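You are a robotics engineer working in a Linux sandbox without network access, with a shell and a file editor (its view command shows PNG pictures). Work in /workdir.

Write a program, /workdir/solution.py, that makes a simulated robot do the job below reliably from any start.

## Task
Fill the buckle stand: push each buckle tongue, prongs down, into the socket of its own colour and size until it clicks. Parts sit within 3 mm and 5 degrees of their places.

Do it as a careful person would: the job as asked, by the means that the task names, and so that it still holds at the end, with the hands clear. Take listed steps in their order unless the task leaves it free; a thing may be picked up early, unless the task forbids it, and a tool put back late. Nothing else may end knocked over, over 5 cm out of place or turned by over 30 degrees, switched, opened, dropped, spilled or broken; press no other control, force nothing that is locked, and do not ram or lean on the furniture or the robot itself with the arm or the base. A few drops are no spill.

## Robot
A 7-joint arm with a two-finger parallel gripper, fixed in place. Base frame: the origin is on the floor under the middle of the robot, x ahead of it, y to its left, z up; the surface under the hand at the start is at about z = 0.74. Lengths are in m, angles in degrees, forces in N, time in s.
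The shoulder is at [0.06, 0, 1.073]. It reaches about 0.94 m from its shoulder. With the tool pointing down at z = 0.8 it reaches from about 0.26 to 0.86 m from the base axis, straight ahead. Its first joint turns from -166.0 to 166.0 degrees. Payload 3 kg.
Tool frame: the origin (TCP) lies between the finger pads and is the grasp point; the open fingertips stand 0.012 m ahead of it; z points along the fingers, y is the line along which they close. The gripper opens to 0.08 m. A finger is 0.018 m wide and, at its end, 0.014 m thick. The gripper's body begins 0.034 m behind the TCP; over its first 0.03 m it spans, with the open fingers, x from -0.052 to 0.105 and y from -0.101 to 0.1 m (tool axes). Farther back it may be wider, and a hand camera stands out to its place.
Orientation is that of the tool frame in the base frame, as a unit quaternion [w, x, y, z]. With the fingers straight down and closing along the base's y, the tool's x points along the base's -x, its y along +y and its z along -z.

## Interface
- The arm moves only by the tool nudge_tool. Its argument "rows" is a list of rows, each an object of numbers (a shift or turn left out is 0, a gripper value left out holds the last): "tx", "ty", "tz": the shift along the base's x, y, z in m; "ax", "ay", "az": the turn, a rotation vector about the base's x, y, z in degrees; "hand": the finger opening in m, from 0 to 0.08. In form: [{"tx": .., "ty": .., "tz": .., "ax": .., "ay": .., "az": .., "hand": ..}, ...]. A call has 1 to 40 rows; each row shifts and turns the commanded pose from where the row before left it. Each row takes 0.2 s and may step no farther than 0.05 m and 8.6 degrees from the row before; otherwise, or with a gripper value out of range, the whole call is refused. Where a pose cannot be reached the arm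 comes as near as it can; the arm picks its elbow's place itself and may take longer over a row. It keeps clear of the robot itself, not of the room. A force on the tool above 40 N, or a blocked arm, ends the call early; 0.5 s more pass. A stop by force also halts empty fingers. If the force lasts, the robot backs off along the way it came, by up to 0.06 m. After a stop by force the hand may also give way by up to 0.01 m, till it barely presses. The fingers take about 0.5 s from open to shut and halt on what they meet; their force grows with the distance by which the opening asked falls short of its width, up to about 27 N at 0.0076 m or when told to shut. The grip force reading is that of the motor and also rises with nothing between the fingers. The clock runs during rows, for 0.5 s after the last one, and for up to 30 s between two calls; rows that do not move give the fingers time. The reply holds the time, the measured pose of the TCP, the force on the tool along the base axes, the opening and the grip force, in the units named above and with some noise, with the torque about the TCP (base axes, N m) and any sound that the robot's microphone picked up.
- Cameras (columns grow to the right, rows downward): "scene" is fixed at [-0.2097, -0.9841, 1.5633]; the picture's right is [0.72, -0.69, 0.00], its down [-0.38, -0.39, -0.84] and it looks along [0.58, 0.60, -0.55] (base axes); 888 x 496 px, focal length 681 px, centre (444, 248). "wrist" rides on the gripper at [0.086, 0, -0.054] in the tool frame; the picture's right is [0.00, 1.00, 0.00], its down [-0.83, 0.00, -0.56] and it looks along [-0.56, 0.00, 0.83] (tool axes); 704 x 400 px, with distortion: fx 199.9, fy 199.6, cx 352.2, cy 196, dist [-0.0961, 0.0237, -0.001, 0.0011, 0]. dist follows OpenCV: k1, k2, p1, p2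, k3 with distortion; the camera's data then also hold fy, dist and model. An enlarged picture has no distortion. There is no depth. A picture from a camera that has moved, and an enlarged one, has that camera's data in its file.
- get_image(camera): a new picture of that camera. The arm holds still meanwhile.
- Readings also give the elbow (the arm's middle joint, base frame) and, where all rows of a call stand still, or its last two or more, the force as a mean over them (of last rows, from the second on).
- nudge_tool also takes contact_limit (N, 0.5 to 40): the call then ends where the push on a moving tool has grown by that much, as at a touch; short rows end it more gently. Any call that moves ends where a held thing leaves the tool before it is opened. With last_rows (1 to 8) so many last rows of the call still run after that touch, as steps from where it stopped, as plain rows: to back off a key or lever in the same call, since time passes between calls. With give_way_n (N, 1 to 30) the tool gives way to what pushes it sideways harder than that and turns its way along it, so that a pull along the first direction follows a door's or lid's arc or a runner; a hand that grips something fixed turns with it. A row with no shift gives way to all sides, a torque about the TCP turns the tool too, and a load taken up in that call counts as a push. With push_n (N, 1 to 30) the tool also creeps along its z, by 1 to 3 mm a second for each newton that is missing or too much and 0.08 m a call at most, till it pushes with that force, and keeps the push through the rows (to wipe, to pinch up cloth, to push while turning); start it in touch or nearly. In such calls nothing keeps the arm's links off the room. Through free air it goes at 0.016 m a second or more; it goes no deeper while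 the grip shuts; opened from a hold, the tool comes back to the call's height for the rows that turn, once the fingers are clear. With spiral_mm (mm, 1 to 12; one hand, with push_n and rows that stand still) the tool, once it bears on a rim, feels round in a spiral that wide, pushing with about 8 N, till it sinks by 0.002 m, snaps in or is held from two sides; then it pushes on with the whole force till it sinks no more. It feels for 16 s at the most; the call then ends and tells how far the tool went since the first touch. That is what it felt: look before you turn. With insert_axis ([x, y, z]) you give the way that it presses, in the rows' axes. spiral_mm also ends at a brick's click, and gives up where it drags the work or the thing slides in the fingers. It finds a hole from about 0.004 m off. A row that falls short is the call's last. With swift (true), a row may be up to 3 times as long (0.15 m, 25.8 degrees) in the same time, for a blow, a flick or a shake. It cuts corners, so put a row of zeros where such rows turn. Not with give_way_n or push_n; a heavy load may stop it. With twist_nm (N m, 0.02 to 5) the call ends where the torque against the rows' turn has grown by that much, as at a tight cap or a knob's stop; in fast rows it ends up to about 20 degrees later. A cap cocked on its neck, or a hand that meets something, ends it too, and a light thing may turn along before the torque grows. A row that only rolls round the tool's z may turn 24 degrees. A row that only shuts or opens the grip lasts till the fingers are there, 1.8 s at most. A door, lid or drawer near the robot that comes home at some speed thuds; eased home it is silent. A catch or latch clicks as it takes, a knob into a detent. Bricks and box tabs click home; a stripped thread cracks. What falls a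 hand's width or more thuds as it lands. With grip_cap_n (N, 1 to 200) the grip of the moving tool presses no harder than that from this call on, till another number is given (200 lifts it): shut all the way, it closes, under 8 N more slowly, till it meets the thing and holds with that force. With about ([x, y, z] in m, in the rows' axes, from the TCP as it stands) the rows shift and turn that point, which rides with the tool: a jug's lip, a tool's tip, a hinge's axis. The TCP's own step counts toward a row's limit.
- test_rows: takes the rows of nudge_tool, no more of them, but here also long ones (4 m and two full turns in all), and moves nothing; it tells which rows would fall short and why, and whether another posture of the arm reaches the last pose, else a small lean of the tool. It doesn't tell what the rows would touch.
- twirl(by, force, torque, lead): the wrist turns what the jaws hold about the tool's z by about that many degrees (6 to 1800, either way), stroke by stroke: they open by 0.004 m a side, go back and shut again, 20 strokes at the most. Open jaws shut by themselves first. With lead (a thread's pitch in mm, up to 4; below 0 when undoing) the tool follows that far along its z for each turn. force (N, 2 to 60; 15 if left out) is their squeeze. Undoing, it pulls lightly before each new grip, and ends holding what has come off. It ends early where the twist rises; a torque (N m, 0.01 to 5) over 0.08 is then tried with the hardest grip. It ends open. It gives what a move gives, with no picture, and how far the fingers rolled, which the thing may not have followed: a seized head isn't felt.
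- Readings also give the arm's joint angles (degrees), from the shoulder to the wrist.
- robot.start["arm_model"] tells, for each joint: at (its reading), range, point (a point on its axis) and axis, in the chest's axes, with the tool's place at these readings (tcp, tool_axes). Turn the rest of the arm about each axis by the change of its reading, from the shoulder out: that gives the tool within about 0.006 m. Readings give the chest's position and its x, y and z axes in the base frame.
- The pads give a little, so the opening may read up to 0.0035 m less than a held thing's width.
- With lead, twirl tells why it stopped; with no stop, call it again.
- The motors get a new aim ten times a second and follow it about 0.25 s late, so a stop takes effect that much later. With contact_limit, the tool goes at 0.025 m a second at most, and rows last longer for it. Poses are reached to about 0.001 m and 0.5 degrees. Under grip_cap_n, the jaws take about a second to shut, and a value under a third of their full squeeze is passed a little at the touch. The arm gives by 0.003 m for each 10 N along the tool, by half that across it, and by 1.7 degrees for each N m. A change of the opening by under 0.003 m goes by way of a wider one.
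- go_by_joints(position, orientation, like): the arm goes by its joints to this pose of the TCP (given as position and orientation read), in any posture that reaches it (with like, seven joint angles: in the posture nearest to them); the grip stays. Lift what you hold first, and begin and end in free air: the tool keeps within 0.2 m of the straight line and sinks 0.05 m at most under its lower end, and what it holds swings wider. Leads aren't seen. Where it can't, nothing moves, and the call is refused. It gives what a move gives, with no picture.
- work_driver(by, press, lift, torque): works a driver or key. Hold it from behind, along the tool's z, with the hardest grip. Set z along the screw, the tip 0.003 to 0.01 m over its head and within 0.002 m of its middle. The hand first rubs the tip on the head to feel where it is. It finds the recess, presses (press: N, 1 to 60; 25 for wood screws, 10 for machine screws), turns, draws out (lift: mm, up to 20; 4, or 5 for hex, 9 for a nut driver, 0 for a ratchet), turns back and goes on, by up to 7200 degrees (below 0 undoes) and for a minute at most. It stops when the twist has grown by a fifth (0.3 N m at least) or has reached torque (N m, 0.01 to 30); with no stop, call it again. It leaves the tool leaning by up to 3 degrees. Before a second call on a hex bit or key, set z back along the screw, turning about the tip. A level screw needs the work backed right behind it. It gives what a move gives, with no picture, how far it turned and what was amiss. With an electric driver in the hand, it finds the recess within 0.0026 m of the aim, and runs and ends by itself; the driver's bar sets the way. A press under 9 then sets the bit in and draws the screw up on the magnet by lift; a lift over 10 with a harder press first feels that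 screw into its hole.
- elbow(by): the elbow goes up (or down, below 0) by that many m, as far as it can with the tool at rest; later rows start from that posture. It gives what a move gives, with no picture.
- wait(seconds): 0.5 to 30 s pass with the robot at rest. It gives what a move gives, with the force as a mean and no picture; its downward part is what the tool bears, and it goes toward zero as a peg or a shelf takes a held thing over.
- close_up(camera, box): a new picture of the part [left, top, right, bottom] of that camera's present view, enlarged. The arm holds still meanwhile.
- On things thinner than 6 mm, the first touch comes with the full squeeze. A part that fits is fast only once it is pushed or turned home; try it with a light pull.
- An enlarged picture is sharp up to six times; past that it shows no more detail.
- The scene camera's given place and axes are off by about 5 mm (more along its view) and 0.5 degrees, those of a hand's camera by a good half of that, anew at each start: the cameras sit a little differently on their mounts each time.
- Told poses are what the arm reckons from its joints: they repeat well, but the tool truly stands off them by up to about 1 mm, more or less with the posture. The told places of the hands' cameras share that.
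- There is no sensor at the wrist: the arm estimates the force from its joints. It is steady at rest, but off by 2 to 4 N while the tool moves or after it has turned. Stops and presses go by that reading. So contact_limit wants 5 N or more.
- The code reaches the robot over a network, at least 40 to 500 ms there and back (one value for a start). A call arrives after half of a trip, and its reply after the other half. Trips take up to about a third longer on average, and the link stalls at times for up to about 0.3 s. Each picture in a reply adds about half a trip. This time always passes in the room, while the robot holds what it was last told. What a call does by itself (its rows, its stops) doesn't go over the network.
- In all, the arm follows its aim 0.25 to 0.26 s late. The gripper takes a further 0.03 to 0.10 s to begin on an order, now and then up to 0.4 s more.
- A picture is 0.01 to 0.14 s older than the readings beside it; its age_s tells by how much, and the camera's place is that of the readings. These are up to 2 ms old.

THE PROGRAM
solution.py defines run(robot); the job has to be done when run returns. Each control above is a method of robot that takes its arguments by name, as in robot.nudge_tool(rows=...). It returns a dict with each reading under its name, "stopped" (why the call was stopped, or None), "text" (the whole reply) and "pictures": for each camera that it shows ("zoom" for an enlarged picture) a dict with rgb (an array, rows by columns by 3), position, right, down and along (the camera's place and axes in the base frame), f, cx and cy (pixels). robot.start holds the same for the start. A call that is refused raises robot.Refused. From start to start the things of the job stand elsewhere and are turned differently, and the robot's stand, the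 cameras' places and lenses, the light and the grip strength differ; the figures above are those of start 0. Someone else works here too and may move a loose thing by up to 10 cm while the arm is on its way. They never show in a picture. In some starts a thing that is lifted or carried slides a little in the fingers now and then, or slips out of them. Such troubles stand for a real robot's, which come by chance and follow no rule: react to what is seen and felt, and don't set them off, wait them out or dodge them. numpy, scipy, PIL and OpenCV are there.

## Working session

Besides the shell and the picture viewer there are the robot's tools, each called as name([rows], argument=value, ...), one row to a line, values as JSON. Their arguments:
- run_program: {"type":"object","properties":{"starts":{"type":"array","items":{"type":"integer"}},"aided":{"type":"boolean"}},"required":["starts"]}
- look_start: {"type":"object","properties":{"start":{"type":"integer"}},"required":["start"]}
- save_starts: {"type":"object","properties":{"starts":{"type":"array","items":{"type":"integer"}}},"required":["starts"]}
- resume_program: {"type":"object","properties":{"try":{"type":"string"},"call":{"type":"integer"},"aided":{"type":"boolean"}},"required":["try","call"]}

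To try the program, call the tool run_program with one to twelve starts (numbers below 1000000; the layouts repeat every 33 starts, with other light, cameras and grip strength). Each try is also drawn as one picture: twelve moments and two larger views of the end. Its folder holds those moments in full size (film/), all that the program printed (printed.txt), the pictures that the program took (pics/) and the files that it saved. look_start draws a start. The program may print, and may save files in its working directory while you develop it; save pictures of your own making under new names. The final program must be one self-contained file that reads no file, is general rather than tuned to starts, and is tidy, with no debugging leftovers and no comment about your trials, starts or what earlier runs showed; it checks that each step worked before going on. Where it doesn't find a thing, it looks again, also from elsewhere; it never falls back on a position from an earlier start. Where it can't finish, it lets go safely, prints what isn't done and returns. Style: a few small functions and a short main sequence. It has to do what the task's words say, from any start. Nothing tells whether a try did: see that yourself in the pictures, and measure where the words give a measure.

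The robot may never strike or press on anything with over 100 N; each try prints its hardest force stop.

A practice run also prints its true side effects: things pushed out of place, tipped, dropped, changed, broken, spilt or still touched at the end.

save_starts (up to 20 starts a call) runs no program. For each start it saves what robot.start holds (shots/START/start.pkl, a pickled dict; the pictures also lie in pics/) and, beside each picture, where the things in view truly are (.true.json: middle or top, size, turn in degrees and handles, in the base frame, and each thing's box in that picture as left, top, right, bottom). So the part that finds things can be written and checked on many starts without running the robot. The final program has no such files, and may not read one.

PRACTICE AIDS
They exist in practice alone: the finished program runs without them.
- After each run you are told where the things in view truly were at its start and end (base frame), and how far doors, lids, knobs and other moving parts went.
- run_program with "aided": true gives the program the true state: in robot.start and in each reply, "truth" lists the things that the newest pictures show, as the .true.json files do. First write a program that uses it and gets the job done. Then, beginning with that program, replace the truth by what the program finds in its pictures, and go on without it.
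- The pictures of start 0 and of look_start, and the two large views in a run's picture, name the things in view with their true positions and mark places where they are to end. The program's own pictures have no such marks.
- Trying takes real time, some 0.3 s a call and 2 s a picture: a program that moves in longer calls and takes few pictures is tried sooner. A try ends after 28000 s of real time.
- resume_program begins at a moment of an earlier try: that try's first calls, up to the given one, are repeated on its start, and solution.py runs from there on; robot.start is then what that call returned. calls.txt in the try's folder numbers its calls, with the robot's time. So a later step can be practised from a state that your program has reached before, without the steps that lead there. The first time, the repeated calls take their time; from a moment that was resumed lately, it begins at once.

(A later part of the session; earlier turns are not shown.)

run_program(starts=[2,3,4,6,11,12,17,18,21,28,30,32], aided=true)

```text
start 2: the program ran to its end; ended at 280 s after 221 calls; force stops 0; side effects: none; picture: runs/014_start2/film.png
truly, at the start (base frame, m): buckle stand middle [0.275, -0.54, 0.781], turned -140.0 degrees; orange buckle tongue middle [-0.017, -0.63, 0.746], turned -131.0 degrees; green buckle tongue middle [0.351, -0.281, 0.746], turned -128.0 degrees; red buckle tongue middle [0.109, -0.828, 0.747], turned 175.0 degrees; blue buckle tongue middle [0.465, -0.343, 0.747], turned -105.0 degrees; black buckle tongue middle [0.197, -0.397, 0.748], turned -146.0 degrees; leaflet middle [0.397, -0.67, 0.873], turned -134.0 degrees
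truly, at the end (base frame, m): buckle stand middle [0.275, -0.539, 0.781], turned -140.0 degrees; orange buckle tongue middle [0.377, -0.454, 0.805], turned 40.0 degrees; green buckle tongue middle [0.337, -0.488, 0.807], turned 40.0 degrees; red buckle tongue middle [0.292, -0.525, 0.81], turned 40.0 degrees; blue buckle tongue middle [0.242, -0.567, 0.812], turned 40.0 degrees; black buckle tongue middle [0.186, -0.615, 0.817], turned 40.0 degrees; leaflet middle [0.397, -0.67, 0.873], turned -134.0 degrees
207 t263 insert/align/travel/swing [ -70 15 -11 132 108 24 -131] p[ 0.141 -0.5593 0.8964] e[-0.6 0.1 0. ] F[3.3 2.7 0.5] g0.0575 q[ -66 15 -16 132 109 25 -131]   
   208 wrist insert/align/measur fit black 0.90 moved [-0. -0. -0.] [ 0.1 -0.1 -0.4]
   held [ 9.2 -0.2 21. ] lean 45.0 x [-0.007  1.    -0.014] tries 1 best 0.90
   209 wrist insert/align/measur fit stand 0.74 moved [-0.4 -0.3  0.1] [ 0.   0.  -0.1]
210 t265 insert/align/move 3x{tx0.0132, ty-0.0163, tz-0.003, ax-0.0579, az0.0804} p[ 0.1814 -0.6077 0.8869] e[ 0.1 0.4 -0.5] F[1.6 1.7 0.6] g0.0575 q[ -67 23 -12 122 108 23 -126]  TIP [-0.5 -0.2  5.5] sh 43.9 Fy -0.3 
   211 wrist insert/align/measur fit black 0.88 moved [ 0. -0.  0.] [-0.1  0.   0.1]
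   held [ 9.2 -0.1 21. ] lean 45.1 x [-0.006  1.    -0.014] tries 1 best 0.88
   212 wrist insert/align/measur fit stand 0.87 moved [0.1 0.1 0.4] [ 0.   0.  -0.1]
213 t266 insert/enter/move 1x{tx-0.0001, ty-0.0001, tz-0.0026, ax0.1273, az-0.1271} p[ 0.181 -0.608 0.8851] e[-0.2 0.2 0.3] F[1.7 1.7 1.5] g0.0575 q[ -67 23 -12 122 108 23 -127]  TIP [-0.1 -0.1  3.3] sh 41.7 Fy -0.2 
214 t269 insert/enter/move 8x{tz-0.0019}{contact_limit7} p[ 0.1811 -0.6082 0.8697] e[-0.1 0. -0.1] F[ 1.2 1. -1. ] g0.0575 q[ -67 25 -12 121 111 24 -129]  TIP [ -0.1   0.1 -12.1] sh 26.3 Fy 0.0 
215 t272 insert/press/move 10x{tz-0.0028}{contact_limit25} p[ 0.1809 -0.6084 0.8442] e[-0.3 -0.2 2.8] F[-0.6 1.4 8.4] g0.0575 q[ -66 29 -12 119 115 25 -133]  TIP [  0.1   0.2 -37.5] sh 0.9 Fy -1.5 ['heard: snap']
216 t272 insert/move 1x{tx-0.0003, ty-0.0002, tz0.0028, ax-0.0808, ay-0.3862, az-0.0974} p[ 0.1809 -0.6084 0.8442] e[0. 0. 0.] F[-0.2 -1.5 1.3] g0.0575 q[ -66 29 -12 120 115 25 -133]  TIP [  0.1   0.2 -37.5] sh 0.9 Fy 1.0 
217 t274 insert/grip 1x{hand0.066} p[ 0.1809 -0.6084 0.8442] e[0. 0. 0.] F[ 0.1 -1.4 1. ] g0.0665 q[ -66 29 -12 120 115 25 -133]   
218 t275 insert/move 2x{tx-0.0111, ty0.0137, tz0.0177} p[ 0.1587 -0.5806 0.8795] e[-0. 0.3 -0.1] F[-0.3 -0.9 0.2] g0.0665 q[ -67 20 -14 127 111 25 -132]   
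219 t276 lookou/travel/swing [-69 14 -11 131 74 31 -97] p[ 0.1773 -0.5501 0.8994] e[ 0.2 -0.2 -0.2] F[-2.1 -1.5 -0.1] g0.0665 q[-68 14 -12 131 75 31 -97]   
220 t278 lookou/travel/swing [-71 9 -7 133 37 36 -62] p[ 0.1962 -0.5187 0.9198] e[0.1 0.1 0. ] F[-1.6 -2.7 -1.7] g0.0665 q[-69 10 -9 133 38 36 -63]   
221 t280 lookou/travel/swing [-71 5 -1 134 0 41 -27] p[ 0.2151 -0.4877 0.9402] e[-0.1 0.1 0.2] F[-1.7 -2.9 -0.3] g0.0665 q[-68 5 -5 134 1 41 -28]   
All five tongues are home.

start 3: the program ran to its end; ended at 324 s after 241 calls; force stops 0; side effects: none; picture: runs/014_start3/film.png
truly, at the start (base frame, m): buckle stand middle [0.692, -0.085, 0.781], turned 101.0 degrees; orange buckle tongue middle [0.478, -0.401, 0.746], turned -63.0 degrees; green buckle tongue middle [0.557, 0.016, 0.746], turned -81.0 degrees; red buckle tongue middle [0.687, -0.5, 0.747], turned -149.0 degrees; blue buckle tongue middle [0.702, 0.141, 0.747], turned -76.0 degrees; black buckle tongue middle [0.559, -0.23, 0.748], turned -76.0 degrees
truly, at the end (base frame, m): buckle stand middle [0.692, -0.085, 0.781], turned 101.0 degrees; orange buckle tongue middle [0.716, -0.216, 0.805], turned 101.0 degrees; green buckle tongue middle [0.706, -0.165, 0.807], turned 101.0 degrees; red buckle tongue middle [0.696, -0.107, 0.81], turned 101.0 degrees; blue buckle tongue middle [0.684, -0.043, 0.812], turned 100.0 degrees; black buckle tongue middle [0.67, 0.03, 0.817], turned 101.0 degrees; leaflet middle [0.879, -0.18, 0.873], turned -90.0 degrees
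.4 -4.4] g0.0575 q[ 51 18 -44 134 140 17 -134]   
   227 wrist insert/align/measur fit black 0.93 moved [0.  0.1 0. ] [-0.2  0.   0. ]
   held [10.5  0.  18.8] lean 45.4 x [0.001 1.    0.   ] tries 1 best 0.93
   228 wrist insert/align/measur fit stand 0.63 moved [0.2 0.2 0. ] [-0.  0.  0.]
229 t307 insert/align/move 3x{tx0.0208, ty0.0039, tz-0.003, ay0.0704} p[0.6625 0.0284 0.886 ] e[ 0.6 -0.1 -0.2] F[-2.6 5.3 -3.8] g0.0575 q[ 45 28 -39 123 132 17 -121]  TIP [-0.1  0.9  5.8] sh 44.2 Fy -1.6 
   230 wrist insert/align/measur fit black 0.94 moved [-0.  0. -0.] [ 0.1 -0.  -0. ]
   held [10.5  0.  18.8] lean 45.3 x [0. 1. 0.] tries 1 best 0.94
   231 wrist insert/align/measur fit stand 0.83 moved [ 0.1 -0.  -0. ] [-0.   0.   0.2]
232 t309 insert/enter/move 1x{tx-0.0004, tz-0.003, ay-0.1021, az0.2158} p[0.6612 0.0277 0.8833] e[-0.3 -0.8 0.1] F[-2. 5.3 -4.8] g0.0575 q[ 45 28 -39 123 132 17 -122]  TIP [-0.5 -0.2  3.1] sh 41.5 Fy -1.0 
233 t311 insert/enter/move 8x{tz-0.0019}{contact_limit7} p[0.6618 0.0281 0.8676] e[ 0.3 -0.4 -0.6] F[-0.8 -0.1 1.3] g0.0575 q[ 45 31 -39 122 135 19 -123]  TIP [ -0.3   0.5 -12.6] sh 25.8 Fy -0.8 
234 t314 insert/press/move 10x{tz-0.0028}{contact_limit25} p[0.6621 0.0283 0.8417] e[ 0.6 -0.2 1.9] F[-0.3 -1. 4.3] g0.0575 q[ 45 35 -39 122 139 22 -125]  TIP [ -0.3   1.  -38.5] sh -0.1 Fy -0.5 ['heard: snap']
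235 t315 insert/move 1x{tx0.0006, ty-0.0002, tz0.0019, ax0.0628, ay-0.3891, az0.0754} p[0.6621 0.0283 0.8417] e[0. 0. 0.] F[-0.6 -0.7 0. ] g0.0575 q[ 45 35 -39 122 139 22 -125]  TIP [ -0.3   1.  -38.5] sh -0.1 Fy -0.7 
236 t316 insert/grip 1x{hand0.066} p[0.6621 0.0283 0.8417] e[0. 0. 0.] F[-0.3 -0.2 -0.1] g0.0665 q[ 45 35 -39 122 139 22 -125]   
237 t317 insert/move 2x{tx-0.0173, ty-0.0033, tz0.0178} p[0.6268 0.0217 0.8774] e[-0.7 -0.1 0.2] F[ 0.5 1. -0.7] g0.0665 q[ 49 25 -43 129 138 20 -129]   
238 t319 lookou/travel/swing [ 39 20 -40 132 106 25 -103] p[ 0.6246 -0.029 0.8926] e[-0.4 -0.6 -0.1] F[0.6 2.5 1.6] g0.0665 q[ 38 20 -39 132 106 25 -103]   
239 t321 lookou/travel/swing [ 28 17 -38 130 74 34 -77] p[ 0.6231 -0.0781 0.9085] e[-0.7 -0.1 0.1] F[ 0.8 -0.3 0.5] g0.0665 q[ 27 17 -38 130 74 34 -77]   
240 t322 lookou/travel/swing [ 17 17 -34 124 43 42 -51] p[ 0.6224 -0.1276 0.9246] e[-0.2 0. 0.4] F[ 2. -0.7 -1.3] g0.0665 q[ 16 17 -32 124 42 41 -51]   
241 t324 lookou/travel/swing [ 9 18 -28 118 12 47 -25] p[ 0.6213 -0.1774 0.9395] e[-0.1 -0.2 -0.5] F[ 1.8 -0.9 -0.5] g0.0665 q[ 9 18 -28 118 12 47 -26]   
All five tongues are home.

start 4: the program ran to its end; ended at 273 s after 198 calls; force stops 0; side effects: none; picture: runs/014_start4/film.png
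truly, at the start (base frame, m): buckle stand middle [0.566, -0.121, 0.781], turned -99.0 degrees; orange buckle tongue middle [0.384, -0.437, 0.746], turned -61.0 degrees; green buckle tongue middle [0.427, 0.169, 0.746], turned -95.0 degrees; red buckle tongue middle [0.571, -0.415, 0.747], turned -88.0 degrees; blue buckle tongue middle [0.606, 0.206, 0.747], turned -113.0 degrees; black buckle tongue middle [0.438, -0.06, 0.748], turned -81.0 degrees; leaflet middle [0.753, -0.125, 0.873], turned -88.0 degrees
truly, at the end (base frame, m): buckle stand middle [0.566, -0.121, 0.781], turned -99.0 degrees; orange buckle tongue middle [0.587, 0.01, 0.805], turned 81.0 degrees; green buckle tongue middle [0.579, -0.042, 0.807], turned 80.0 degrees; red buckle tongue middle [0.569, -0.099, 0.81], turned 80.0 degrees; blue buckle tongue middle [0.559, -0.163, 0.812], turned 81.0 degrees; black buckle tongue middle [0.547, -0.237, 0.817], turned 81.0 degrees; leaflet middle [0.753, -0.125, 0.873], turned -88.0 degrees
rt/align/measur fit black 0.26 moved [-0.3 -2.7  0.8] [ 8.1  0.2 -0.6]
   held [10.2 -1.9 22.3] lean 46.6 x [-0.001  1.    -0.001] tries 4 best 0.87
   185 wrist insert/align/measur fit stand 0.64 moved [-0.2 -0.2  0.7] [ 0.   0.  -0.1]
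186 t255 insert/align/move 3x{tx0.0205, ty-0.0033, tz-0.0017, ax0.1842, ay0.4164} p[ 0.5398 -0.2345 0.8893] e[ 0.2 0.3 -0.7] F[-0.8 -0.5 -4.4] g0.0575 q[ -8 13 -15 134 130 16 -139]  TIP [-0.4  0.2  5.3] sh 43.7 Fy -0.7 
   187 wrist insert/align/measur fit black 0.90 moved [ 0.  -0.1  0. ] [-0.1  0.   0. ]
   held [10.1 -1.8 22.3] lean 46.7 x [ 0.     1.    -0.001] tries 1 best 0.90
   188 wrist insert/align/measur fit stand 0.88 moved [ 0.2 -0.1 -0.2] [ 0.   0.  -0.1]
189 t257 insert/enter/move 1x{tx-0.0004, ty-0.0002, tz-0.0033, ay0.0634, az-0.1086} p[ 0.5393 -0.2346 0.8863] e[ 0.1 0.4 -0.4] F[-0.3 -0.9 -4. ] g0.0575 q[ -8 14 -15 134 131 16 -140]  TIP [-0.4  0.1  2.6] sh 41.0 Fy -0.2 
190 t259 insert/enter/move 8x{tz-0.0019}{contact_limit7} p[ 0.5395 -0.2352 0.8711] e[ 0.3 -0.2 -0.6] F[-1.6 2.1 1.4] g0.0575 q[ -8 16 -16 134 133 18 -142]  TIP [  0.1   0.4 -12.6] sh 25.8 Fy -1.9 
191 t262 insert/press/move 10x{tz-0.0028}{contact_limit25} p[ 0.5389 -0.2352 0.8462] e[-0.3 -0.2 2.9] F[-2.4 0.7 5.9] g0.0575 q[ -10 19 -14 133 138 20 -147]  TIP [  0.2   0.1 -37.4] sh 1.0 Fy -2.5 ['heard: snap']
192 t263 insert/move 1x{tx-0.0003, ty-0.0002, tz0.0029, ay-0.3684, az0.2684} p[ 0.5389 -0.2352 0.8462] e[0. 0. 0.] F[-1.1 0. -0.7] g0.0575 q[ -10 19 -14 133 138 20 -147]  TIP [  0.2   0.1 -37.4] sh 1.0 Fy -1.1 
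193 t264 insert/grip 1x{hand0.066} p[ 0.5389 -0.2352 0.8462] e[0. 0. 0.] F[-1. -0.3 -1.5] g0.0665 q[ -10 19 -14 133 138 20 -147]   
194 t266 insert/move 2x{tx-0.0169, ty0.0027, tz0.0182, ay0.0743} p[ 0.5047 -0.2295 0.8819] e[-0.3 0.2 -0.7] F[-0.6 -1.4 -2.8] g0.0665 q[ -10 10 -15 140 134 18 -145]   
195 t267 lookou/travel/swing [ -12 5 -12 145 100 22 -113] p[ 0.5017 -0.2052 0.8972] e[-0.4 0.1 0.5] F[ 0.4 -1.7 -1.8] g0.0665 q[ -12 5 -12 145 100 22 -113]   
196 t269 lookou/travel/swing [-14 1 -10 147 67 29 -81] p[ 0.4991 -0.1805 0.911 ] e[-0.3 -0.1 -0.1] F[-1.1 0.1 -0.3] g0.0665 q[-12 1 -13 147 67 29 -82]   
197 t271 lookou/travel/swing [-16 -1 -7 146 33 34 -49] p[ 0.497 -0.1556 0.9253] e[ 0.2 -0.1 -0.3] F[-0.1 -1.4 1.2] g0.0665 q[-11 -2 -12 146 33 34 -49]   
198 t273 lookou/travel/swing [-15 -4 -1 145 0 39 -17] p[ 0.4942 -0.1306 0.9399] e[ 0.1 -0. -0.1] F[-0.7 -2.9 0.7] g0.0665 q[-10 -4 -6 145 -1 39 -17]   
All five tongues are home.

start 6: the program ran to its end; ended at 269 s after 231 calls; force stops 0; side effects: none; picture: runs/014_start6/film.png
truly, at the start (base frame, m): buckle stand middle [0.698, 0.26, 0.781], turned -38.0 degrees; orange buckle tongue middle [0.798, 0.069, 0.746], turned -22.0 degrees; green buckle tongue middle [0.393, 0.332, 0.746], turned -37.0 degrees; red buckle tongue middle [0.946, 0.048, 0.747], turned -51.0 degrees; blue buckle tongue middle [0.518, 0.445, 0.747], turned -27.0 degrees; black buckle tongue middle [0.64, 0.073, 0.748], turned -64.0 degrees
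truly, at the end (base frame, m): buckle stand middle [0.698, 0.26, 0.781], turned -38.0 degrees; orange buckle tongue middle [0.593, 0.342, 0.805], turned 142.0 degrees; green buckle tongue middle [0.634, 0.309, 0.807], turned 142.0 degrees; red buckle tongue middle [0.68, 0.273, 0.81], turned 141.0 degrees; blue buckle tongue middle [0.731, 0.233, 0.812], turned 142.0 degrees; black buckle tongue middle [0.79, 0.187, 0.817], turned 142.0 degrees; leaflet middle [0.833, 0.382, 0.873], turned -46.0 degrees
 217 wrist insert/align/measur fit black 0.33 moved [0.  3.1 1. ] [-7.2  0.5  1. ]
   held [10.3  1.1 20.5] lean 44.3 x [ 0.003  1.    -0.001] tries 4 best 0.89
   218 wrist insert/align/measur fit stand 0.73 moved [-0.1 -0.   0.3] [ 0.   0.  -0.1]
219 t254 insert/align/move 1x{tx-0.0004, ty-0.0003, tz0.003, ax1.334, ay-0.6092, az-0.0809} p[0.7841 0.1814 0.8868] e[-0.3 0.3 -0.2] F[ 5.1 12.1 -10. ] g0.0575 q[ 15 39 -2 96 80 28 -107]  TIP [-0.3  0.2  5.8] sh 44.2 Fy 12.7 
   220 wrist insert/align/measur fit black 0.92 moved [-0.   0.1 -0. ] [ 0.1 -0.   0.1]
   held [10.3  1.1 20.4] lean 44.2 x [ 0.004  1.    -0.002] tries 1 best 0.92
   221 wrist insert/align/measur fit stand 0.78 moved [ 0.2 -0.1  0.2] [ 0.  0. -0.]
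222 t255 insert/enter/move 1x{ty-0.0002, tz-0.0028, ax0.0586, ay-0.0552, az-0.0968} p[0.7843 0.1813 0.8846] e[-0.1 0.3 0.4] F[ 4.3 12.3 -10.2] g0.0575 q[ 15 40 -2 96 80 28 -107]  TIP [-0.2  0.3  3.4] sh 41.8 Fy 12.3 
223 t258 insert/enter/move 8x{tz-0.0019}{contact_limit7} p[0.7843 0.1807 0.8691] e[-0.1 -0.3 -0.1] F[ 0.5 -0.2 0.7] g0.0575 q[ 14 41 -2 95 82 28 -109]  TIP [  0.1  -0.2 -12.1] sh 26.3 Fy 0.2 
224 t260 insert/press/move 10x{tz-0.0028}{contact_limit25} p[0.784 0.1806 0.8437] e[-0.4 -0.4 2.9] F[-2.4 -2.6 4.3] g0.0575 q[ 13 44 0 94 84 27 -112]  TIP [  0.   -0.4 -37.5] sh 0.9 Fy -3.5 
225 t261 insert/press/move 2x{tz-0.002}{contact_limit25} p[0.7836 0.1804 0.843 ] e[-0.8 -0.6 6.2] F[-7.1 -2.3 9.7] g0.0575 q[ 13 44 0 94 85 27 -113]  TIP [ -0.4  -0.5 -38.1] sh 0.3 Fy -6.2 ['heard: snap']
226 t262 insert/move 1x{tx-0.0008, ty-0.0006, tz0.0062, ax0.3371, ay-0.1971} p[0.7836 0.1804 0.843 ] e[0. 0. 0.] F[-0.2 -0.3 -0.9] g0.0575 q[ 13 44 0 94 85 27 -113]  TIP [ -0.4  -0.5 -38.1] sh 0.3 Fy -0.4 
227 t263 insert/grip 1x{hand0.066} p[0.7836 0.1805 0.843 ] e[0. 0.1 0. ] F[ 0.5 0.8 -0.9] g0.0663 q[ 13 44 0 94 85 27 -113]   
228 t264 insert/move 2x{tx-0.0112, ty-0.014, tz0.0174, ay-0.0677} p[0.7606 0.153 0.8777] e[-0.7 0.6 -0.2] F[ 1. 2.5 -1.8] g0.0663 q[ 11 36 -1 102 84 29 -114]   
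229 t266 lookou/travel/swing [ 13 31 -2 106 56 36 -85] p[0.7241 0.17 0.8981] e[-0. 0.3 -0.3] F[ 1.1 -0.7 -2.5] g0.0663 q[ 12 31 -1 106 56 35 -85]   
230 t267 lookou/travel/swing [ 16 26 -2 108 28 43 -56] p[0.6869 0.1856 0.9195] e[-0.4 -0.1 0.3] F[-1.2 0.1 -2.9] g0.0663 q[ 15 26 -2 108 28 42 -55]   
231 t269 lookou/travel/swing [ 20 21 -1 110 1 49 -26] p[0.6497 0.202 0.9403] e[-0.8 0.3 0.3] F[-2.1 -0.4 -3.4] g0.0663 q[ 20 21 -1 110 0 49 -26]   
All five tongues are home.

start 11: the program ran to its end; ended at 406 s after 285 calls; force stops 0; side effects: none; picture: runs/014_start11/film.png
truly, at the start (base frame, m): buckle stand middle [0.451, 0.502, 0.781], turned -55.0 degrees; orange buckle tongue middle [0.693, 0.177, 0.746], turned -55.0 degrees; green buckle tongue middle [0.266, 0.461, 0.746], turned -24.0 degrees; red buckle tongue middle [0.8, 0.352, 0.747], turned -100.0 degrees; blue buckle tongue middle [0.31, 0.673, 0.747], turned -45.0 degrees; black buckle tongue middle [0.409, 0.334, 0.748], turned -63.0 degrees
truly, at the end (base frame, m): buckle stand middle [0.451, 0.502, 0.781], turned -55.0 degrees; orange buckle tongue middle [0.375, 0.611, 0.805], turned 125.0 degrees; green buckle tongue middle [0.405, 0.568, 0.807], turned 125.0 degrees; red buckle tongue middle [0.438, 0.52, 0.81], turned 125.0 degrees; blue buckle tongue middle [0.475, 0.466, 0.812], turned 125.0 degrees; black buckle tongue middle [0.517, 0.405, 0.817], turned 125.0 degrees; leaflet middle [0.599, 0.622, 0.873], turned -44.0 degrees
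6 x [-0.001  1.     0.   ] tries 1 best 0.97
   271 wrist insert/align/measur fit stand 0.71 moved [0.1 0.4 0. ] [ 0.  -0.   0.2]
272 t384 insert/align/move 3x{tx0.0176, ty0.012, tz-0.003, az0.1738} p[0.469 0.4623 0.8734] e[-0.1 0.7 0.2] F[-2.1 -0.7 -1.5] g0.0454 q[ 69 29 -24 112 -150 2 -192]  TIP [-0.8  0.2  6.2] sh 39.0 Fy -2.1 
   273 wrist insert/align/measur fit blue 0.99 moved [-0.  -0.1 -0. ] [ 0.2 -0.  -0. ]
   held [ 7.  -1.  19.4] lean 45.5 x [-0.001  1.     0.   ] tries 1 best 0.99
   274 wrist insert/align/measur fit stand 0.84 moved [ 0.  -0.2  0. ] [ 0.  0. -0.]
275 t387 insert/enter/move 1x{tx-0.0003, ty-0.0002, tz-0.003, ax0.0857, ay-0.142} p[0.469 0.4622 0.8702] e[0.1 0.8 0. ] F[-1.5 -0.5 -0.8] g0.0454 q[ 69 30 -23 112 -151 2 -192]  TIP [-0.7  0.3  3. ] sh 35.8 Fy -1.5 
276 t389 insert/enter/move 8x{tz-0.0019}{contact_limit7} p[0.4692 0.4617 0.855 ] e[ 0.3 0.3 -0.2] F[0.5 0.3 1.1] g0.0454 q[ 67 31 -21 112 -152 4 -191]  TIP [ -0.2   0.2 -12.2] sh 20.6 Fy 0.6 
277 t392 insert/press/move 8x{tz-0.0029}{contact_limit25} p[0.4687 0.4614 0.8354] e[-0.2 -0. 3. ] F[-3.2 -3.4 8.5] g0.0454 q[ 65 33 -18 112 -154 7 -189]  TIP [ -0.2   0.1 -31.7] sh 1.1 Fy -4.6 ['heard: snap']
278 t393 insert/move 1x{tx-0.0002, tz0.003, ax0.245, ay-0.1206, az0.0521} p[0.4687 0.4614 0.8354] e[0. 0. 0.] F[-2. -1.7 1.7] g0.0454 q[ 65 33 -18 112 -154 7 -189]  TIP [ -0.2   0.1 -31.7] sh 1.1 Fy -2.6 
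279 t394 insert/grip 1x{hand0.054} p[0.4685 0.4616 0.8343] e[-0.2 0.2 -1.1] F[-1.6 -0.1 -2.1] g0.0544 q[ 65 33 -18 112 -154 7 -189]   
280 t395 insert/move 2x{tx-0.0145, ty-0.0099, tz0.0173} p[0.4396 0.4411 0.8688] e[-0.1 -0.5 -1.1] F[-0.7 0.9 -2.4] g0.0544 q[ 71 24 -23 120 -151 7 -192]   
281 t397 lookou/travel/swing [ 73 21 -25 126 -119 13 -154] p[0.4353 0.4407 0.883 ] e[ 0.2 -0.2 0.2] F[ 0.7 0.2 -1.5] g0.0544 q[ 70 20 -23 126 -120 14 -154]   
282 t399 lookou/travel/swing [ 76 18 -25 130 -86 22 -116] p[0.4311 0.4405 0.8973] e[-0.6 0.4 0.2] F[ 2.1 -1.1 -0.8] g0.0544 q[ 72 17 -21 130 -88 23 -116]   
283 t401 lookou/travel/swing [ 79 16 -25 129 -54 32 -78] p[0.4278 0.4393 0.9115] e[-0.4 -0.1 0.1] F[ 1.8 -1.2 0.3] g0.0544 q[ 76 16 -22 129 -55 32 -77]   
284 t403 lookou/travel/swing [ 80 16 -27 125 -21 39 -40] p[0.4245 0.4393 0.9262] e[-0.2 0.7 0.5] F[ 1.5 -2.3 -0.8] g0.0544 q[ 81 16 -28 125 -21 39 -40]   
285 t405 lookou/travel/swing [ 80 15 -30 122 11 45 -2] p[0.4211 0.4376 0.9396] e[-0.2 -0.3 -0.4] F[ 0.7 -0.3 -1.6] g0.0544 q[ 76 14 -26 122 9 45 -1]   
All five tongues are home.

start 12: the program ran to its end; ended at 305 s after 238 calls; force stops 0; side effects: none; picture: runs/014_start12/film.png
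truly, at the start (base frame, m): buckle stand middle [0.559, 0.375, 0.781], turned 136.0 degrees; orange buckle tongue middle [0.71, 0.171, 0.746], turned -22.0 degrees; green buckle tongue middle [0.326, 0.611, 0.746], turned -97.0 degrees; red buckle tongue middle [0.818, 0.205, 0.747], turned -49.0 degrees; blue buckle tongue middle [0.431, 0.704, 0.747], turned -44.0 degrees; black buckle tongue middle [0.446, 0.26, 0.748], turned -35.0 degrees
truly, at the end (base frame, m): buckle stand middle [0.559, 0.375, 0.781], turned 136.0 degrees; orange buckle tongue middle [0.654, 0.282, 0.805], turned 136.0 degrees; green buckle tongue middle [0.617, 0.319, 0.807], turned 137.0 degrees; red buckle tongue middle [0.574, 0.359, 0.81], turned 136.0 degrees; blue buckle tongue middle [0.528, 0.404, 0.812], turned 136.0 degrees; black buckle tongue middle [0.475, 0.456, 0.817], turned 136.0 degrees; leaflet middle [0.648, 0.529, 0.873], turned -42.0 degrees
[ 1.5 -3.6 -2.4] g0.0575 q[ 114 31 -59 132 142 15 -115]   
   224 wrist insert/align/measur fit black 0.93 moved [-0.   0.1 -0. ] [-0.1 -0.1 -0.3]
   held [ 7.5  2.1 18.5] lean 45.5 x [-0.007  1.     0.001] tries 1 best 0.93
   225 wrist insert/align/measur fit stand 0.71 moved [0.3 0.1 0.4] [-0.   0.   0.1]
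226 t288 insert/align/move 3x{tx0.0147, ty0.015, tz-0.0028, az0.1505} p[0.4706 0.4513 0.8842] e[ 0.2 0.3 -0.3] F[ 1.3 -3.5 -2.3] g0.0575 q[ 104 38 -51 121 134 15 -106]  TIP [-0.1  0.6  5.7] sh 44.1 Fy -1.6 
   227 wrist insert/align/measur fit black 0.94 moved [ 0.  0. -0.] [0.  0.  0.1]
   held [ 7.5  2.2 18.5] lean 45.5 x [-0.005  1.    -0.   ] tries 1 best 0.94
   228 wrist insert/align/measur fit stand 0.91 moved [ 0.2  0.1 -0. ] [-0.   0.   0.2]
229 t290 insert/enter/move 1x{tx-0.0004, ty-0.0002, tz-0.003} p[0.4703 0.4509 0.882 ] e[0.3 0. 0.5] F[ 0.8 -3.9 -2. ] g0.0575 q[ 104 38 -51 121 135 15 -106]  TIP [-0.5  0.6  3.5] sh 41.9 Fy -2.2 
230 t292 insert/enter/move 8x{tz-0.0019}{contact_limit7} p[0.4696 0.4509 0.8665] e[-0.4 0. -0. ] F[0.4 0. 0.3] g0.0575 q[ 104 41 -51 120 138 17 -107]  TIP [  0.1   0.  -12. ] sh 26.4 Fy 0.3 
231 t295 insert/press/move 10x{tz-0.0028}{contact_limit25} p[0.4687 0.4506 0.8405] e[-1.3 -0.3 2.4] F[-2.4 -0.1 5.2] g0.0575 q[ 104 45 -50 120 142 20 -109]  TIP [  0.6  -0.6 -38. ] sh 0.4 Fy -1.7 ['heard: snap']
232 t296 insert/move 1x{tx-0.0013, ty-0.0003, tz0.0024, ax0.2479, ay-0.3389, az-0.2678} p[0.4686 0.4506 0.8405] e[-0.1 0. 0. ] F[0.3 0.9 0.5] g0.0575 q[ 104 45 -51 120 142 20 -109]  TIP [  0.7  -0.7 -38. ] sh 0.4 Fy 0.9 
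233 t297 insert/grip 1x{hand0.066} p[0.4687 0.4505 0.8404] e[ 0. -0.1 -0.1] F[ 1.1 1. -0.5] g0.0656 q[ 104 45 -51 120 142 20 -109]   
234 t298 insert/move 2x{tx-0.0122, ty-0.0126, tz0.0178} p[0.4441 0.4261 0.8765] e[-0.2 0.7 0.4] F[-0.4 1.8 -0.3] g0.0656 q[ 110 37 -56 127 142 18 -112]   
235 t300 lookou/travel/swing [101 25 -51 132 108 22 -87] p[0.4517 0.4041 0.8926] e[-0.1 0. 0.2] F[ 0.5 0. -0.3] g0.0656 q[ 99 24 -49 132 108 21 -88]   
236 t301 lookou/travel/swing [ 89 16 -46 133 74 31 -63] p[0.4599 0.383 0.9083] e[0.2 0.6 0. ] F[ 0.5 1.2 -1.3] g0.0656 q[ 86 16 -43 133 73 30 -62]   
237 t303 lookou/travel/swing [ 77 12 -38 131 40 38 -38] p[0.4679 0.3613 0.924 ] e[ 0.2 0.6 -0.1] F[ 1. 1.5 -0.6] g0.0656 q[ 74 12 -35 131 39 37 -37]   
238 t305 lookou/travel/swing [ 68 10 -29 129 7 43 -14] p[0.4755 0.339 0.9403] e[-0.1 0. 0.3] F[0.9 0.9 0.7] g0.0656 q[ 66 9 -27 129 6 43 -13]   
All five tongues are home.

start 17: the program ran to its end; ended at 465 s after 305 calls; force stops 0; side effects: none; picture: runs/014_start17/film.png
truly, at the start (base frame, m): buckle stand middle [0.77, -0.185, 0.781], turned -99.0 degrees; orange buckle tongue middle [0.657, -0.551, 0.746], turned -56.0 degrees; green buckle tongue middle [0.598, 0.072, 0.746], turned -88.0 degrees; red buckle tongue middle [0.75, -0.447, 0.747], turned -128.0 degrees; blue buckle tongue middle [0.832, 0.047, 0.747], turned -71.0 degrees; black buckle tongue middle [0.635, -0.164, 0.748], turned -62.0 degrees
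truly, at the end (base frame, m): buckle stand middle [0.77, -0.185, 0.781], turned -98.0 degrees; orange buckle tongue middle [0.79, -0.054, 0.805], turned 83.0 degrees; green buckle tongue middle [0.782, -0.106, 0.807], turned 82.0 degrees; red buckle tongue middle [0.773, -0.164, 0.81], turned 82.0 degrees; blue buckle tongue middle [0.764, -0.228, 0.812], turned 82.0 degrees; black buckle tongue middle [0.753, -0.301, 0.817], turned 82.0 degrees; leaflet middle [0.959, -0.265, 0.873], turned -92.0 degrees
-2.6 -2.8] g0.0573 q[ -27 27 6 114 108 3 -119]   
291 t445 insert/align/travel/swing [ -26 32 7 106 107 6 -118] p[ 0.6825 -0.291 0.8921] e[-0.4 -0.5 -0.9] F[-3. -2.2 -3.6] g0.0573 q[ -26 32 6 106 107 6 -118]   
   292 wrist insert/align/measur fit black 0.84 moved [-0.   0.2 -0. ] [-0.2 -0.1 -0. ]
   held [ 8.7  0.6 17.4] lean 45.5 x [-0.009  1.    -0.008] tries 1 best 0.84
   293 wrist insert/align/measur fit stand 0.75 moved [-0.6  0.1  0.4] [ 0.   0.  -0.1]
294 t448 insert/align/move 3x{tx0.0209, ty-0.003, tz-0.0028, ay0.0614} p[ 0.7455 -0.2993 0.8849] e[-0.1 0.3 0.4] F[-3.4 -2.5 -3.3] g0.0573 q[-23 41 5 95 88 5 -98]  TIP [-0.3 -0.1  6.4] sh 44.8 Fy -3.0 
   295 wrist insert/align/measur fit black 0.88 moved [ 0. -0.  0.] [ 0.   0.  -0.2]
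   held [ 8.6  0.6 17.4] lean 45.5 x [-0.011  1.    -0.006] tries 1 best 0.88
   296 wrist insert/align/measur fit stand 0.87 moved [ 0.   0.3 -0.3] [0.  0.  0.1]
297 t450 insert/enter/move 1x{tx0.0004, ty-0.0001, tz-0.0033, az0.2402} p[ 0.7457 -0.2993 0.8815] e[-0.2 0.5 0.4] F[-3.1 -2.4 -3.4] g0.0573 q[-23 41 5 95 88 5 -99]  TIP [-0.4 -0.3  3.4] sh 41.8 Fy -2.7 
298 t453 insert/enter/move 8x{tz-0.0019}{contact_limit7} p[ 0.7457 -0.2998 0.8662] e[-0.2 -0. 0.1] F[0. 0.5 0.4] g0.0573 q[ -24 43 6 93 92 4 -103]  TIP [ -0.   -0.2 -11.9] sh 26.5 Fy -0.1 
299 t456 insert/press/move 10x{tz-0.0028}{contact_limit25} p[ 0.7449 -0.2995 0.8411] e[-1. 0.3 3.4] F[-7. 1.6 4.6] g0.0573 q[ -25 46 7 90 100 4 -112]  TIP [ -0.3  -0.5 -37. ] sh 1.4 Fy -7.2 ['heard: snap']
300 t457 insert/move 1x{tx-0.001, ty0.0003, tz0.0034, ax0.1441, ay-0.5648} p[ 0.7449 -0.2995 0.8411] e[0. 0. 0.] F[-0.7 -0.5 0.3] g0.0573 q[ -25 46 7 90 100 4 -112]  TIP [ -0.3  -0.7 -37. ] sh 1.4 Fy -0.6 
301 t458 insert/grip 1x{hand0.066} p[ 0.745 -0.2992 0.8414] e[0.1 0.3 0.3] F[-0.3 -0.6 -0.4] g0.0666 q[ -25 46 7 90 100 4 -112]   
302 t459 insert/move 2x{tx-0.0173, ty0.0028, tz0.018, ay0.0747} p[ 0.7106 -0.2939 0.8768] e[ 0.3 -0.1 -0.2] F[-0.6 -0.9 -1.2] g0.0666 q[ -27 38 9 100 104 4 -117]   
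303 t461 lookou/travel/swing [-27 32 4 106 70 22 -85] p[ 0.7068 -0.2808 0.8976] e[-0.2 -0.1 -0.2] F[ 0.1 -0.6 -0.6] g0.0666 q[-26 32 2 106 71 22 -85]   
304 t463 lookou/travel/swing [-25 31 -1 101 35 41 -52] p[ 0.7037 -0.2679 0.9186] e[ 0.3 -0.2 -0.3] F[ 0.5 -0.6 -0.7] g0.0666 q[-24 31 -2 100 36 42 -52]   
305 t465 lookou/travel/swing [-20 32 -2 93 1 55 -20] p[ 0.6997 -0.2549 0.9402] e[-0.1 -0.2 0.2] F[ 0.6 -0.8 -0.9] g0.0666 q[-19 32 -3 92 2 56 -20]   
All five tongues are home.

start 18: the program ran to its end; ended at 311 s after 234 calls; force stops 0; side effects: none; picture: runs/014_start18/film.png
truly, at the start (base frame, m): buckle stand middle [0.71, 0.247, 0.781], turned -43.0 degrees; orange buckle tongue middle [0.812, 0.044, 0.746], turned -24.0 degrees; green buckle tongue middle [0.477, 0.362, 0.746], turned -46.0 degrees; red buckle tongue middle [0.926, 0.132, 0.747], turned -66.0 degrees; blue buckle tongue middle [0.466, 0.554, 0.747], turned -36.0 degrees; black buckle tongue middle [0.547, 0.226, 0.748], turned -18.0 degrees
truly, at the end (base frame, m): buckle stand middle [0.709, 0.247, 0.781], turned -43.0 degrees; orange buckle tongue middle [0.611, 0.337, 0.805], turned 137.0 degrees; green buckle tongue middle [0.65, 0.301, 0.807], turned 138.0 degrees; red buckle tongue middle [0.693, 0.262, 0.81], turned 138.0 degrees; blue buckle tongue middle [0.741, 0.218, 0.812], turned 138.0 degrees; black buckle tongue middle [0.795, 0.168, 0.817], turned 138.0 degrees; leaflet middle [0.803, 0.419, 0.873], turned -48.0 degrees
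 0.8712] e[-0.2 0.1 0. ] F[-1.7 -0.6 -0.2] g0.0576 q[-14 31 27 116 75 18 -73]   
220 t292 insert/align/travel/swing [ -14 34 26 108 68 16 -107] p[0.7479 0.1151 0.8928] e[ 0.3 0. -0.2] F[-2.2 -0.2 -0.2] g0.0576 q[ -16 35 28 109 67 15 -106]   
   221 wrist insert/align/measur fit black 0.92 moved [-0.   0.1 -0. ] [-0.  -0.   0.1]
   held [ 8.6 -2.1 16.9] lean 45.5 x [-0.002  1.    -0.001] tries 1 best 0.92
   222 wrist insert/align/measur fit stand 0.70 moved [-0.3 -0.1  0.7] [ 0.   0.  -0.1]
223 t295 insert/align/move 3x{tx0.0141, ty0.0156, tz-0.0028, az-0.0605} p[0.7904 0.162 0.8852] e[0.6 0.3 0.6] F[-2.2 -0.5 -0.4] g0.0576 q[ -7 42 23 98 59 14 -96]  TIP [0.2 0.5 6.6] sh 45.0 Fy -1.9 
   224 wrist insert/align/measur fit black 0.89 moved [ 0. -0.  0.] [-0. -0. -0.]
   held [ 8.6 -2.1 16.9] lean 45.6 x [-0.003  1.    -0.001] tries 1 best 0.89
   225 wrist insert/align/measur fit stand 0.78 moved [-0.2  0.1  0. ] [-0.   0.  -0.1]
226 t297 insert/enter/move 1x{tx-0.0002, tz-0.003, az-0.1112} p[0.7903 0.1618 0.8815] e[ 0.7 0.1 -0.1] F[-2.1 1.2 0.1] g0.0576 q[ -7 42 24 98 59 14 -97]  TIP [0.4 0.5 2.9] sh 41.3 Fy -0.5 
227 t299 insert/enter/move 8x{tz-0.0019}{contact_limit7} p[0.79 0.1619 0.8664] e[ 0.4 0.2 -0.2] F[-0.2 -0.2 -0.6] g0.0576 q[ -8 44 24 97 60 13 -98]  TIP [ -0.    0.3 -12.2] sh 26.2 Fy -0.3 
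228 t302 insert/press/move 10x{tz-0.0028}{contact_limit25} p[0.7901 0.1615 0.8409] e[ 0.5 -0.2 2.7] F[-1.6 -1.4 4. ] g0.0576 q[ -8 48 25 95 63 12 -103]  TIP [  0.3   0.6 -37.7] sh 0.7 Fy -2.1 ['heard: snap']
229 t303 insert/move 1x{tx0.0005, ty-0.0002, tz0.0027, ax0.4091, ay-0.1236, az0.1012} p[0.7902 0.1615 0.8409] e[0.1 0. 0. ] F[-0.9 -0.5 1.3] g0.0576 q[ -8 48 25 95 63 12 -103]  TIP [  0.4   0.7 -37.7] sh 0.7 Fy -1.0 
230 t304 insert/grip 1x{hand0.066} p[0.7902 0.1615 0.8409] e[0.1 0. 0. ] F[-0.2 -0.4 1.3] g0.0655 q[ -8 48 25 95 63 12 -103]   
231 t305 insert/move 2x{tx-0.0118, ty-0.0129, tz0.0179} p[0.7666 0.1362 0.8767] e[0.1 0.5 0.1] F[-1. -0.5 0.4] g0.0655 q[ -12 40 27 103 65 14 -105]   
232 t307 lookou/travel/swing [-12 32 26 110 39 26 -73] p[0.7151 0.1729 0.8982] e[0.1 0.1 0.1] F[-0.2 0.5 0.6] g0.0655 q[-13 32 27 110 38 26 -72]   
233 t309 lookou/travel/swing [ -9 26 27 113 12 38 -40] p[0.6632 0.2084 0.919 ] e[ 0.1 -0.1 -0.1] F[-0.9 0.2 0.6] g0.0655 q[ -9 26 26 113 13 38 -41]   
234 t311 lookou/travel/swing [ -4 21 30 114 -14 48 -8] p[0.611 0.2439 0.9399] e[-0.1 -0.3 -0.1] F[-0.3 1. 1. ] g0.0655 q[ -3 20 28 114 -13 48 -9]   
All five tongues are home.

start 21: the program ran to its end; ended at 325 s after 233 calls; force stops 0; side effects: none; picture: runs/014_start21/film.png
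truly, at the start (base frame, m): buckle stand middle [0.669, -0.258, 0.781], turned -89.0 degrees; orange buckle tongue middle [0.523, -0.479, 0.746], turned -57.0 degrees; green buckle tongue middle [0.577, 0.067, 0.746], turned -118.0 degrees; red buckle tongue middle [0.739, -0.472, 0.747], turned -98.0 degrees; blue buckle tongue middle [0.586, -0.032, 0.747], turned -43.0 degrees; black buckle tongue middle [0.55, -0.187, 0.748], turned -86.0 degrees
truly, at the end (base frame, m): buckle stand middle [0.669, -0.258, 0.781], turned -89.0 degrees; orange buckle tongue middle [0.668, -0.125, 0.805], turned 91.0 degrees; green buckle tongue middle [0.668, -0.177, 0.807], turned 90.0 degrees; red buckle tongue middle [0.669, -0.236, 0.81], turned 91.0 degrees; blue buckle tongue middle [0.67, -0.301, 0.812], turned 91.0 degrees; black buckle tongue middle [0.671, -0.375, 0.817], turned 91.0 degrees; leaflet middle [0.846, -0.192, 0.873], turned -85.0 degrees
[-24 24 -10 122 103 29 -82]   
219 t306 insert/align/travel/swing [ -27 27 -9 115 92 28 -117] p[ 0.6006 -0.3758 0.8933] e[-0. 0.3 -0.7] F[ 1.4 0.6 -1. ] g0.0573 q[ -26 27 -10 115 93 28 -118]   
   220 wrist insert/align/measur fit black 0.89 moved [-0.   0.1 -0. ] [ 0.  -0.1  0.1]
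   held [ 8.4 -0.8 18. ] lean 45.3 x [0.003 1.    0.   ] tries 1 best 0.89
   221 wrist insert/align/measur fit stand 0.65 moved [-0.2 -0.5  0.4] [ 0.  0. -0.]
222 t309 insert/align/move 3x{tx0.0209, ty0.0005, tz-0.0029} p[ 0.6631 -0.3742 0.8852] e[-0.3 0.3 -0.2] F[ 0.1 -0.4 0.9] g0.0573 q[ -24 34 -9 104 90 26 -110]  TIP [-0.2 -0.3  5.8] sh 44.2 Fy 0.1 
   223 wrist insert/align/measur fit black 0.86 moved [-0. -0.  0.] [-0.1  0.  -0.1]
   held [ 8.4 -0.8 18. ] lean 45.4 x [0.002 1.    0.001] tries 1 best 0.86
   224 wrist insert/align/measur fit stand 0.89 moved [ 0.2  0.  -0.1] [ 0.   0.  -0.2]
225 t311 insert/enter/move 1x{tx-0.0004, ty-0.0002, tz-0.0031, ay0.088, az-0.1427} p[ 0.663 -0.3755 0.8822] e[-0. -0.9 -0.2] F[ 1.7 -2.7 1. ] g0.0573 q[ -24 35 -9 104 90 26 -111]  TIP [0.8 0.  2.8] sh 41.2 Fy 1.7 
226 t313 insert/enter/move 8x{tz-0.0019}{contact_limit7} p[ 0.6631 -0.3749 0.8675] e[ 0.1 -0.3 0.1] F[-0.3 2.7 0.6] g0.0573 q[ -25 37 -8 103 92 26 -113]  TIP [  0.2   0.1 -11.9] sh 26.5 Fy -0.3 
227 t316 insert/press/move 10x{tz-0.0028}{contact_limit25} p[ 0.6631 -0.3751 0.8411] e[ 0.1 -0.5 2.1] F[-0.3 -1.2 1.4] g0.0573 q[ -26 40 -7 102 96 26 -118]  TIP [  0.5   0.5 -38.2] sh 0.2 Fy -0.3 ['heard: snap']
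228 t317 insert/move 1x{tx0.0001, ty-0.0005, tz0.0021, ax-0.0643, ay-0.4336} p[ 0.6631 -0.3751 0.8411] e[0. 0. 0.] F[ 0.8 -1.9 -0.4] g0.0573 q[ -26 40 -7 102 96 26 -118]  TIP [  0.4   0.5 -38.2] sh 0.2 Fy 0.8 
229 t318 insert/grip 1x{hand0.066} p[ 0.663 -0.3751 0.841 ] e[-0.1 0. -0.1] F[ 0.5 -1.7 -0.4] g0.0654 q[ -26 40 -7 102 96 26 -118]   
230 t319 insert/move 2x{tx-0.0176, ty-0.0003, tz0.0178, ax0.0529} p[ 0.6281 -0.3755 0.8768] e[0.2 0.2 0.2] F[ 1.2 -0.9 -2.1] g0.0654 q[ -26 32 -8 110 94 27 -118]   
231 t321 lookou/travel/swing [-26 25 -7 116 63 33 -87] p[ 0.6148 -0.3218 0.8972] e[ 0.2 0.1 -0.3] F[-0.3 -1. -1. ] g0.0654 q[-26 25 -7 116 62 33 -87]   
232 t323 lookou/travel/swing [-24 19 -5 119 32 39 -57] p[ 0.6022 -0.2685 0.9186] e[ 0.5 -0.4 -0.2] F[ 0.7 -1. -0.9] g0.0654 q[-24 19 -5 119 32 40 -57]   
233 t324 lookou/travel/swing [-21 13 -1 122 0 45 -27] p[ 0.5887 -0.2142 0.9399] e[-0.1 0.2 -0.1] F[ 1. -1.2 0. ] g0.0654 q[-20 13 -2 122 0 44 -27]   
All five tongues are home.

start 28: the program ran to its end; ended at 399 s after 273 calls; force stops 0; side effects: none; picture: runs/014_start28/film.png
truly, at the start (base frame, m): buckle stand middle [0.425, 0.339, 0.781], turned -53.0 degrees; orange buckle tongue middle [0.454, 0.048, 0.746], turned 1.0 degrees; green buckle tongue middle [0.209, 0.379, 0.746], turned -62.0 degrees; red buckle tongue middle [0.617, 0.121, 0.747], turned -98.0 degrees; blue buckle tongue middle [0.217, 0.521, 0.747], turned -72.0 degrees; black buckle tongue middle [0.262, 0.258, 0.748], turned -38.0 degrees
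truly, at the end (base frame, m): buckle stand middle [0.425, 0.339, 0.781], turned -53.0 degrees; orange buckle tongue middle [0.344, 0.444, 0.805], turned 127.0 degrees; green buckle tongue middle [0.376, 0.403, 0.807], turned 128.0 degrees; red buckle tongue middle [0.412, 0.356, 0.81], turned 128.0 degrees; blue buckle tongue middle [0.451, 0.304, 0.812], turned 128.0 degrees; black buckle tongue middle [0.496, 0.246, 0.817], turned 127.0 degrees; leaflet middle [0.581, 0.442, 0.873], turned -44.0 degrees
4] g0.0574 q[ -81 68 80 158 -137 37 68]   
   259 wrist insert/align/measur fit black 0.91 moved [-0.  -0.1 -0. ] [ 0.1 -0.   0. ]
   held [10.  -0.9 20.4] lean 45.3 x [ 0.     1.    -0.008] tries 1 best 0.91
   260 wrist insert/align/measur fit stand 0.68 moved [-0.5 -0.3  0.3] [ 0.   0.  -0.2]
261 t380 insert/align/move 3x{tx0.0164, ty0.0127, tz-0.0029, az-0.0872} p[0.4888 0.2415 0.8871] e[ 0.2 0.1 -0.1] F[ -2.7 1. -10.2] g0.0574 q[ -68 71 78 148 -135 40 68]  TIP [-0.2  0.2  5.9] sh 44.3 Fy -1.5 
   262 wrist insert/align/measur fit black 0.91 moved [-0.  0.  0.] [-0.1 -0.  -0.2]
   held [10.  -0.9 20.4] lean 45.3 x [-0.002  1.    -0.006] tries 1 best 0.91
   263 wrist insert/align/measur fit stand 0.88 moved [ 0.4 -0.1  0.1] [0.  0.  0.1]
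264 t382 insert/enter/move 1x{tx0.0004, ty-0.0002, tz-0.0029, ax-0.0678, az0.2951} p[0.4889 0.241 0.884 ] e[-0.2 -0.2 -0.2] F[ -2.4 1.6 -10.2] g0.0574 q[ -68 71 77 148 -136 40 68]  TIP [-0.  -0.2  2.8] sh 41.2 Fy -0.9 
265 t384 insert/enter/move 8x{tz-0.0019}{contact_limit7} p[0.489 0.2408 0.869 ] e[-0.1 -0.4 -0.2] F[-0.4 1. 0.1] g0.0574 q[ -67 72 75 147 -139 40 69]  TIP [  0.4  -0.3 -12.3] sh 26.1 Fy 0.3 
266 t387 insert/press/move 10x{tz-0.0028}{contact_limit25} p[0.4891 0.2407 0.8435] e[ 0. -0.5 2.7] F[-0.2 -4.1 6.9] g0.0574 q[ -66 75 71 146 -143 40 71]  TIP [  0.3  -0.1 -37.7] sh 0.7 Fy -2.7 ['heard: snap']
267 t388 insert/move 1x{ty-0.0005, tz0.0027, ax0.1724, ay-0.1112, az-0.082} p[0.4891 0.2407 0.8435] e[0. 0. 0.] F[-0.1 -1. 1.5] g0.0574 q[ -66 75 71 146 -144 40 71]  TIP [  0.3  -0.  -37.7] sh 0.7 Fy -0.7 
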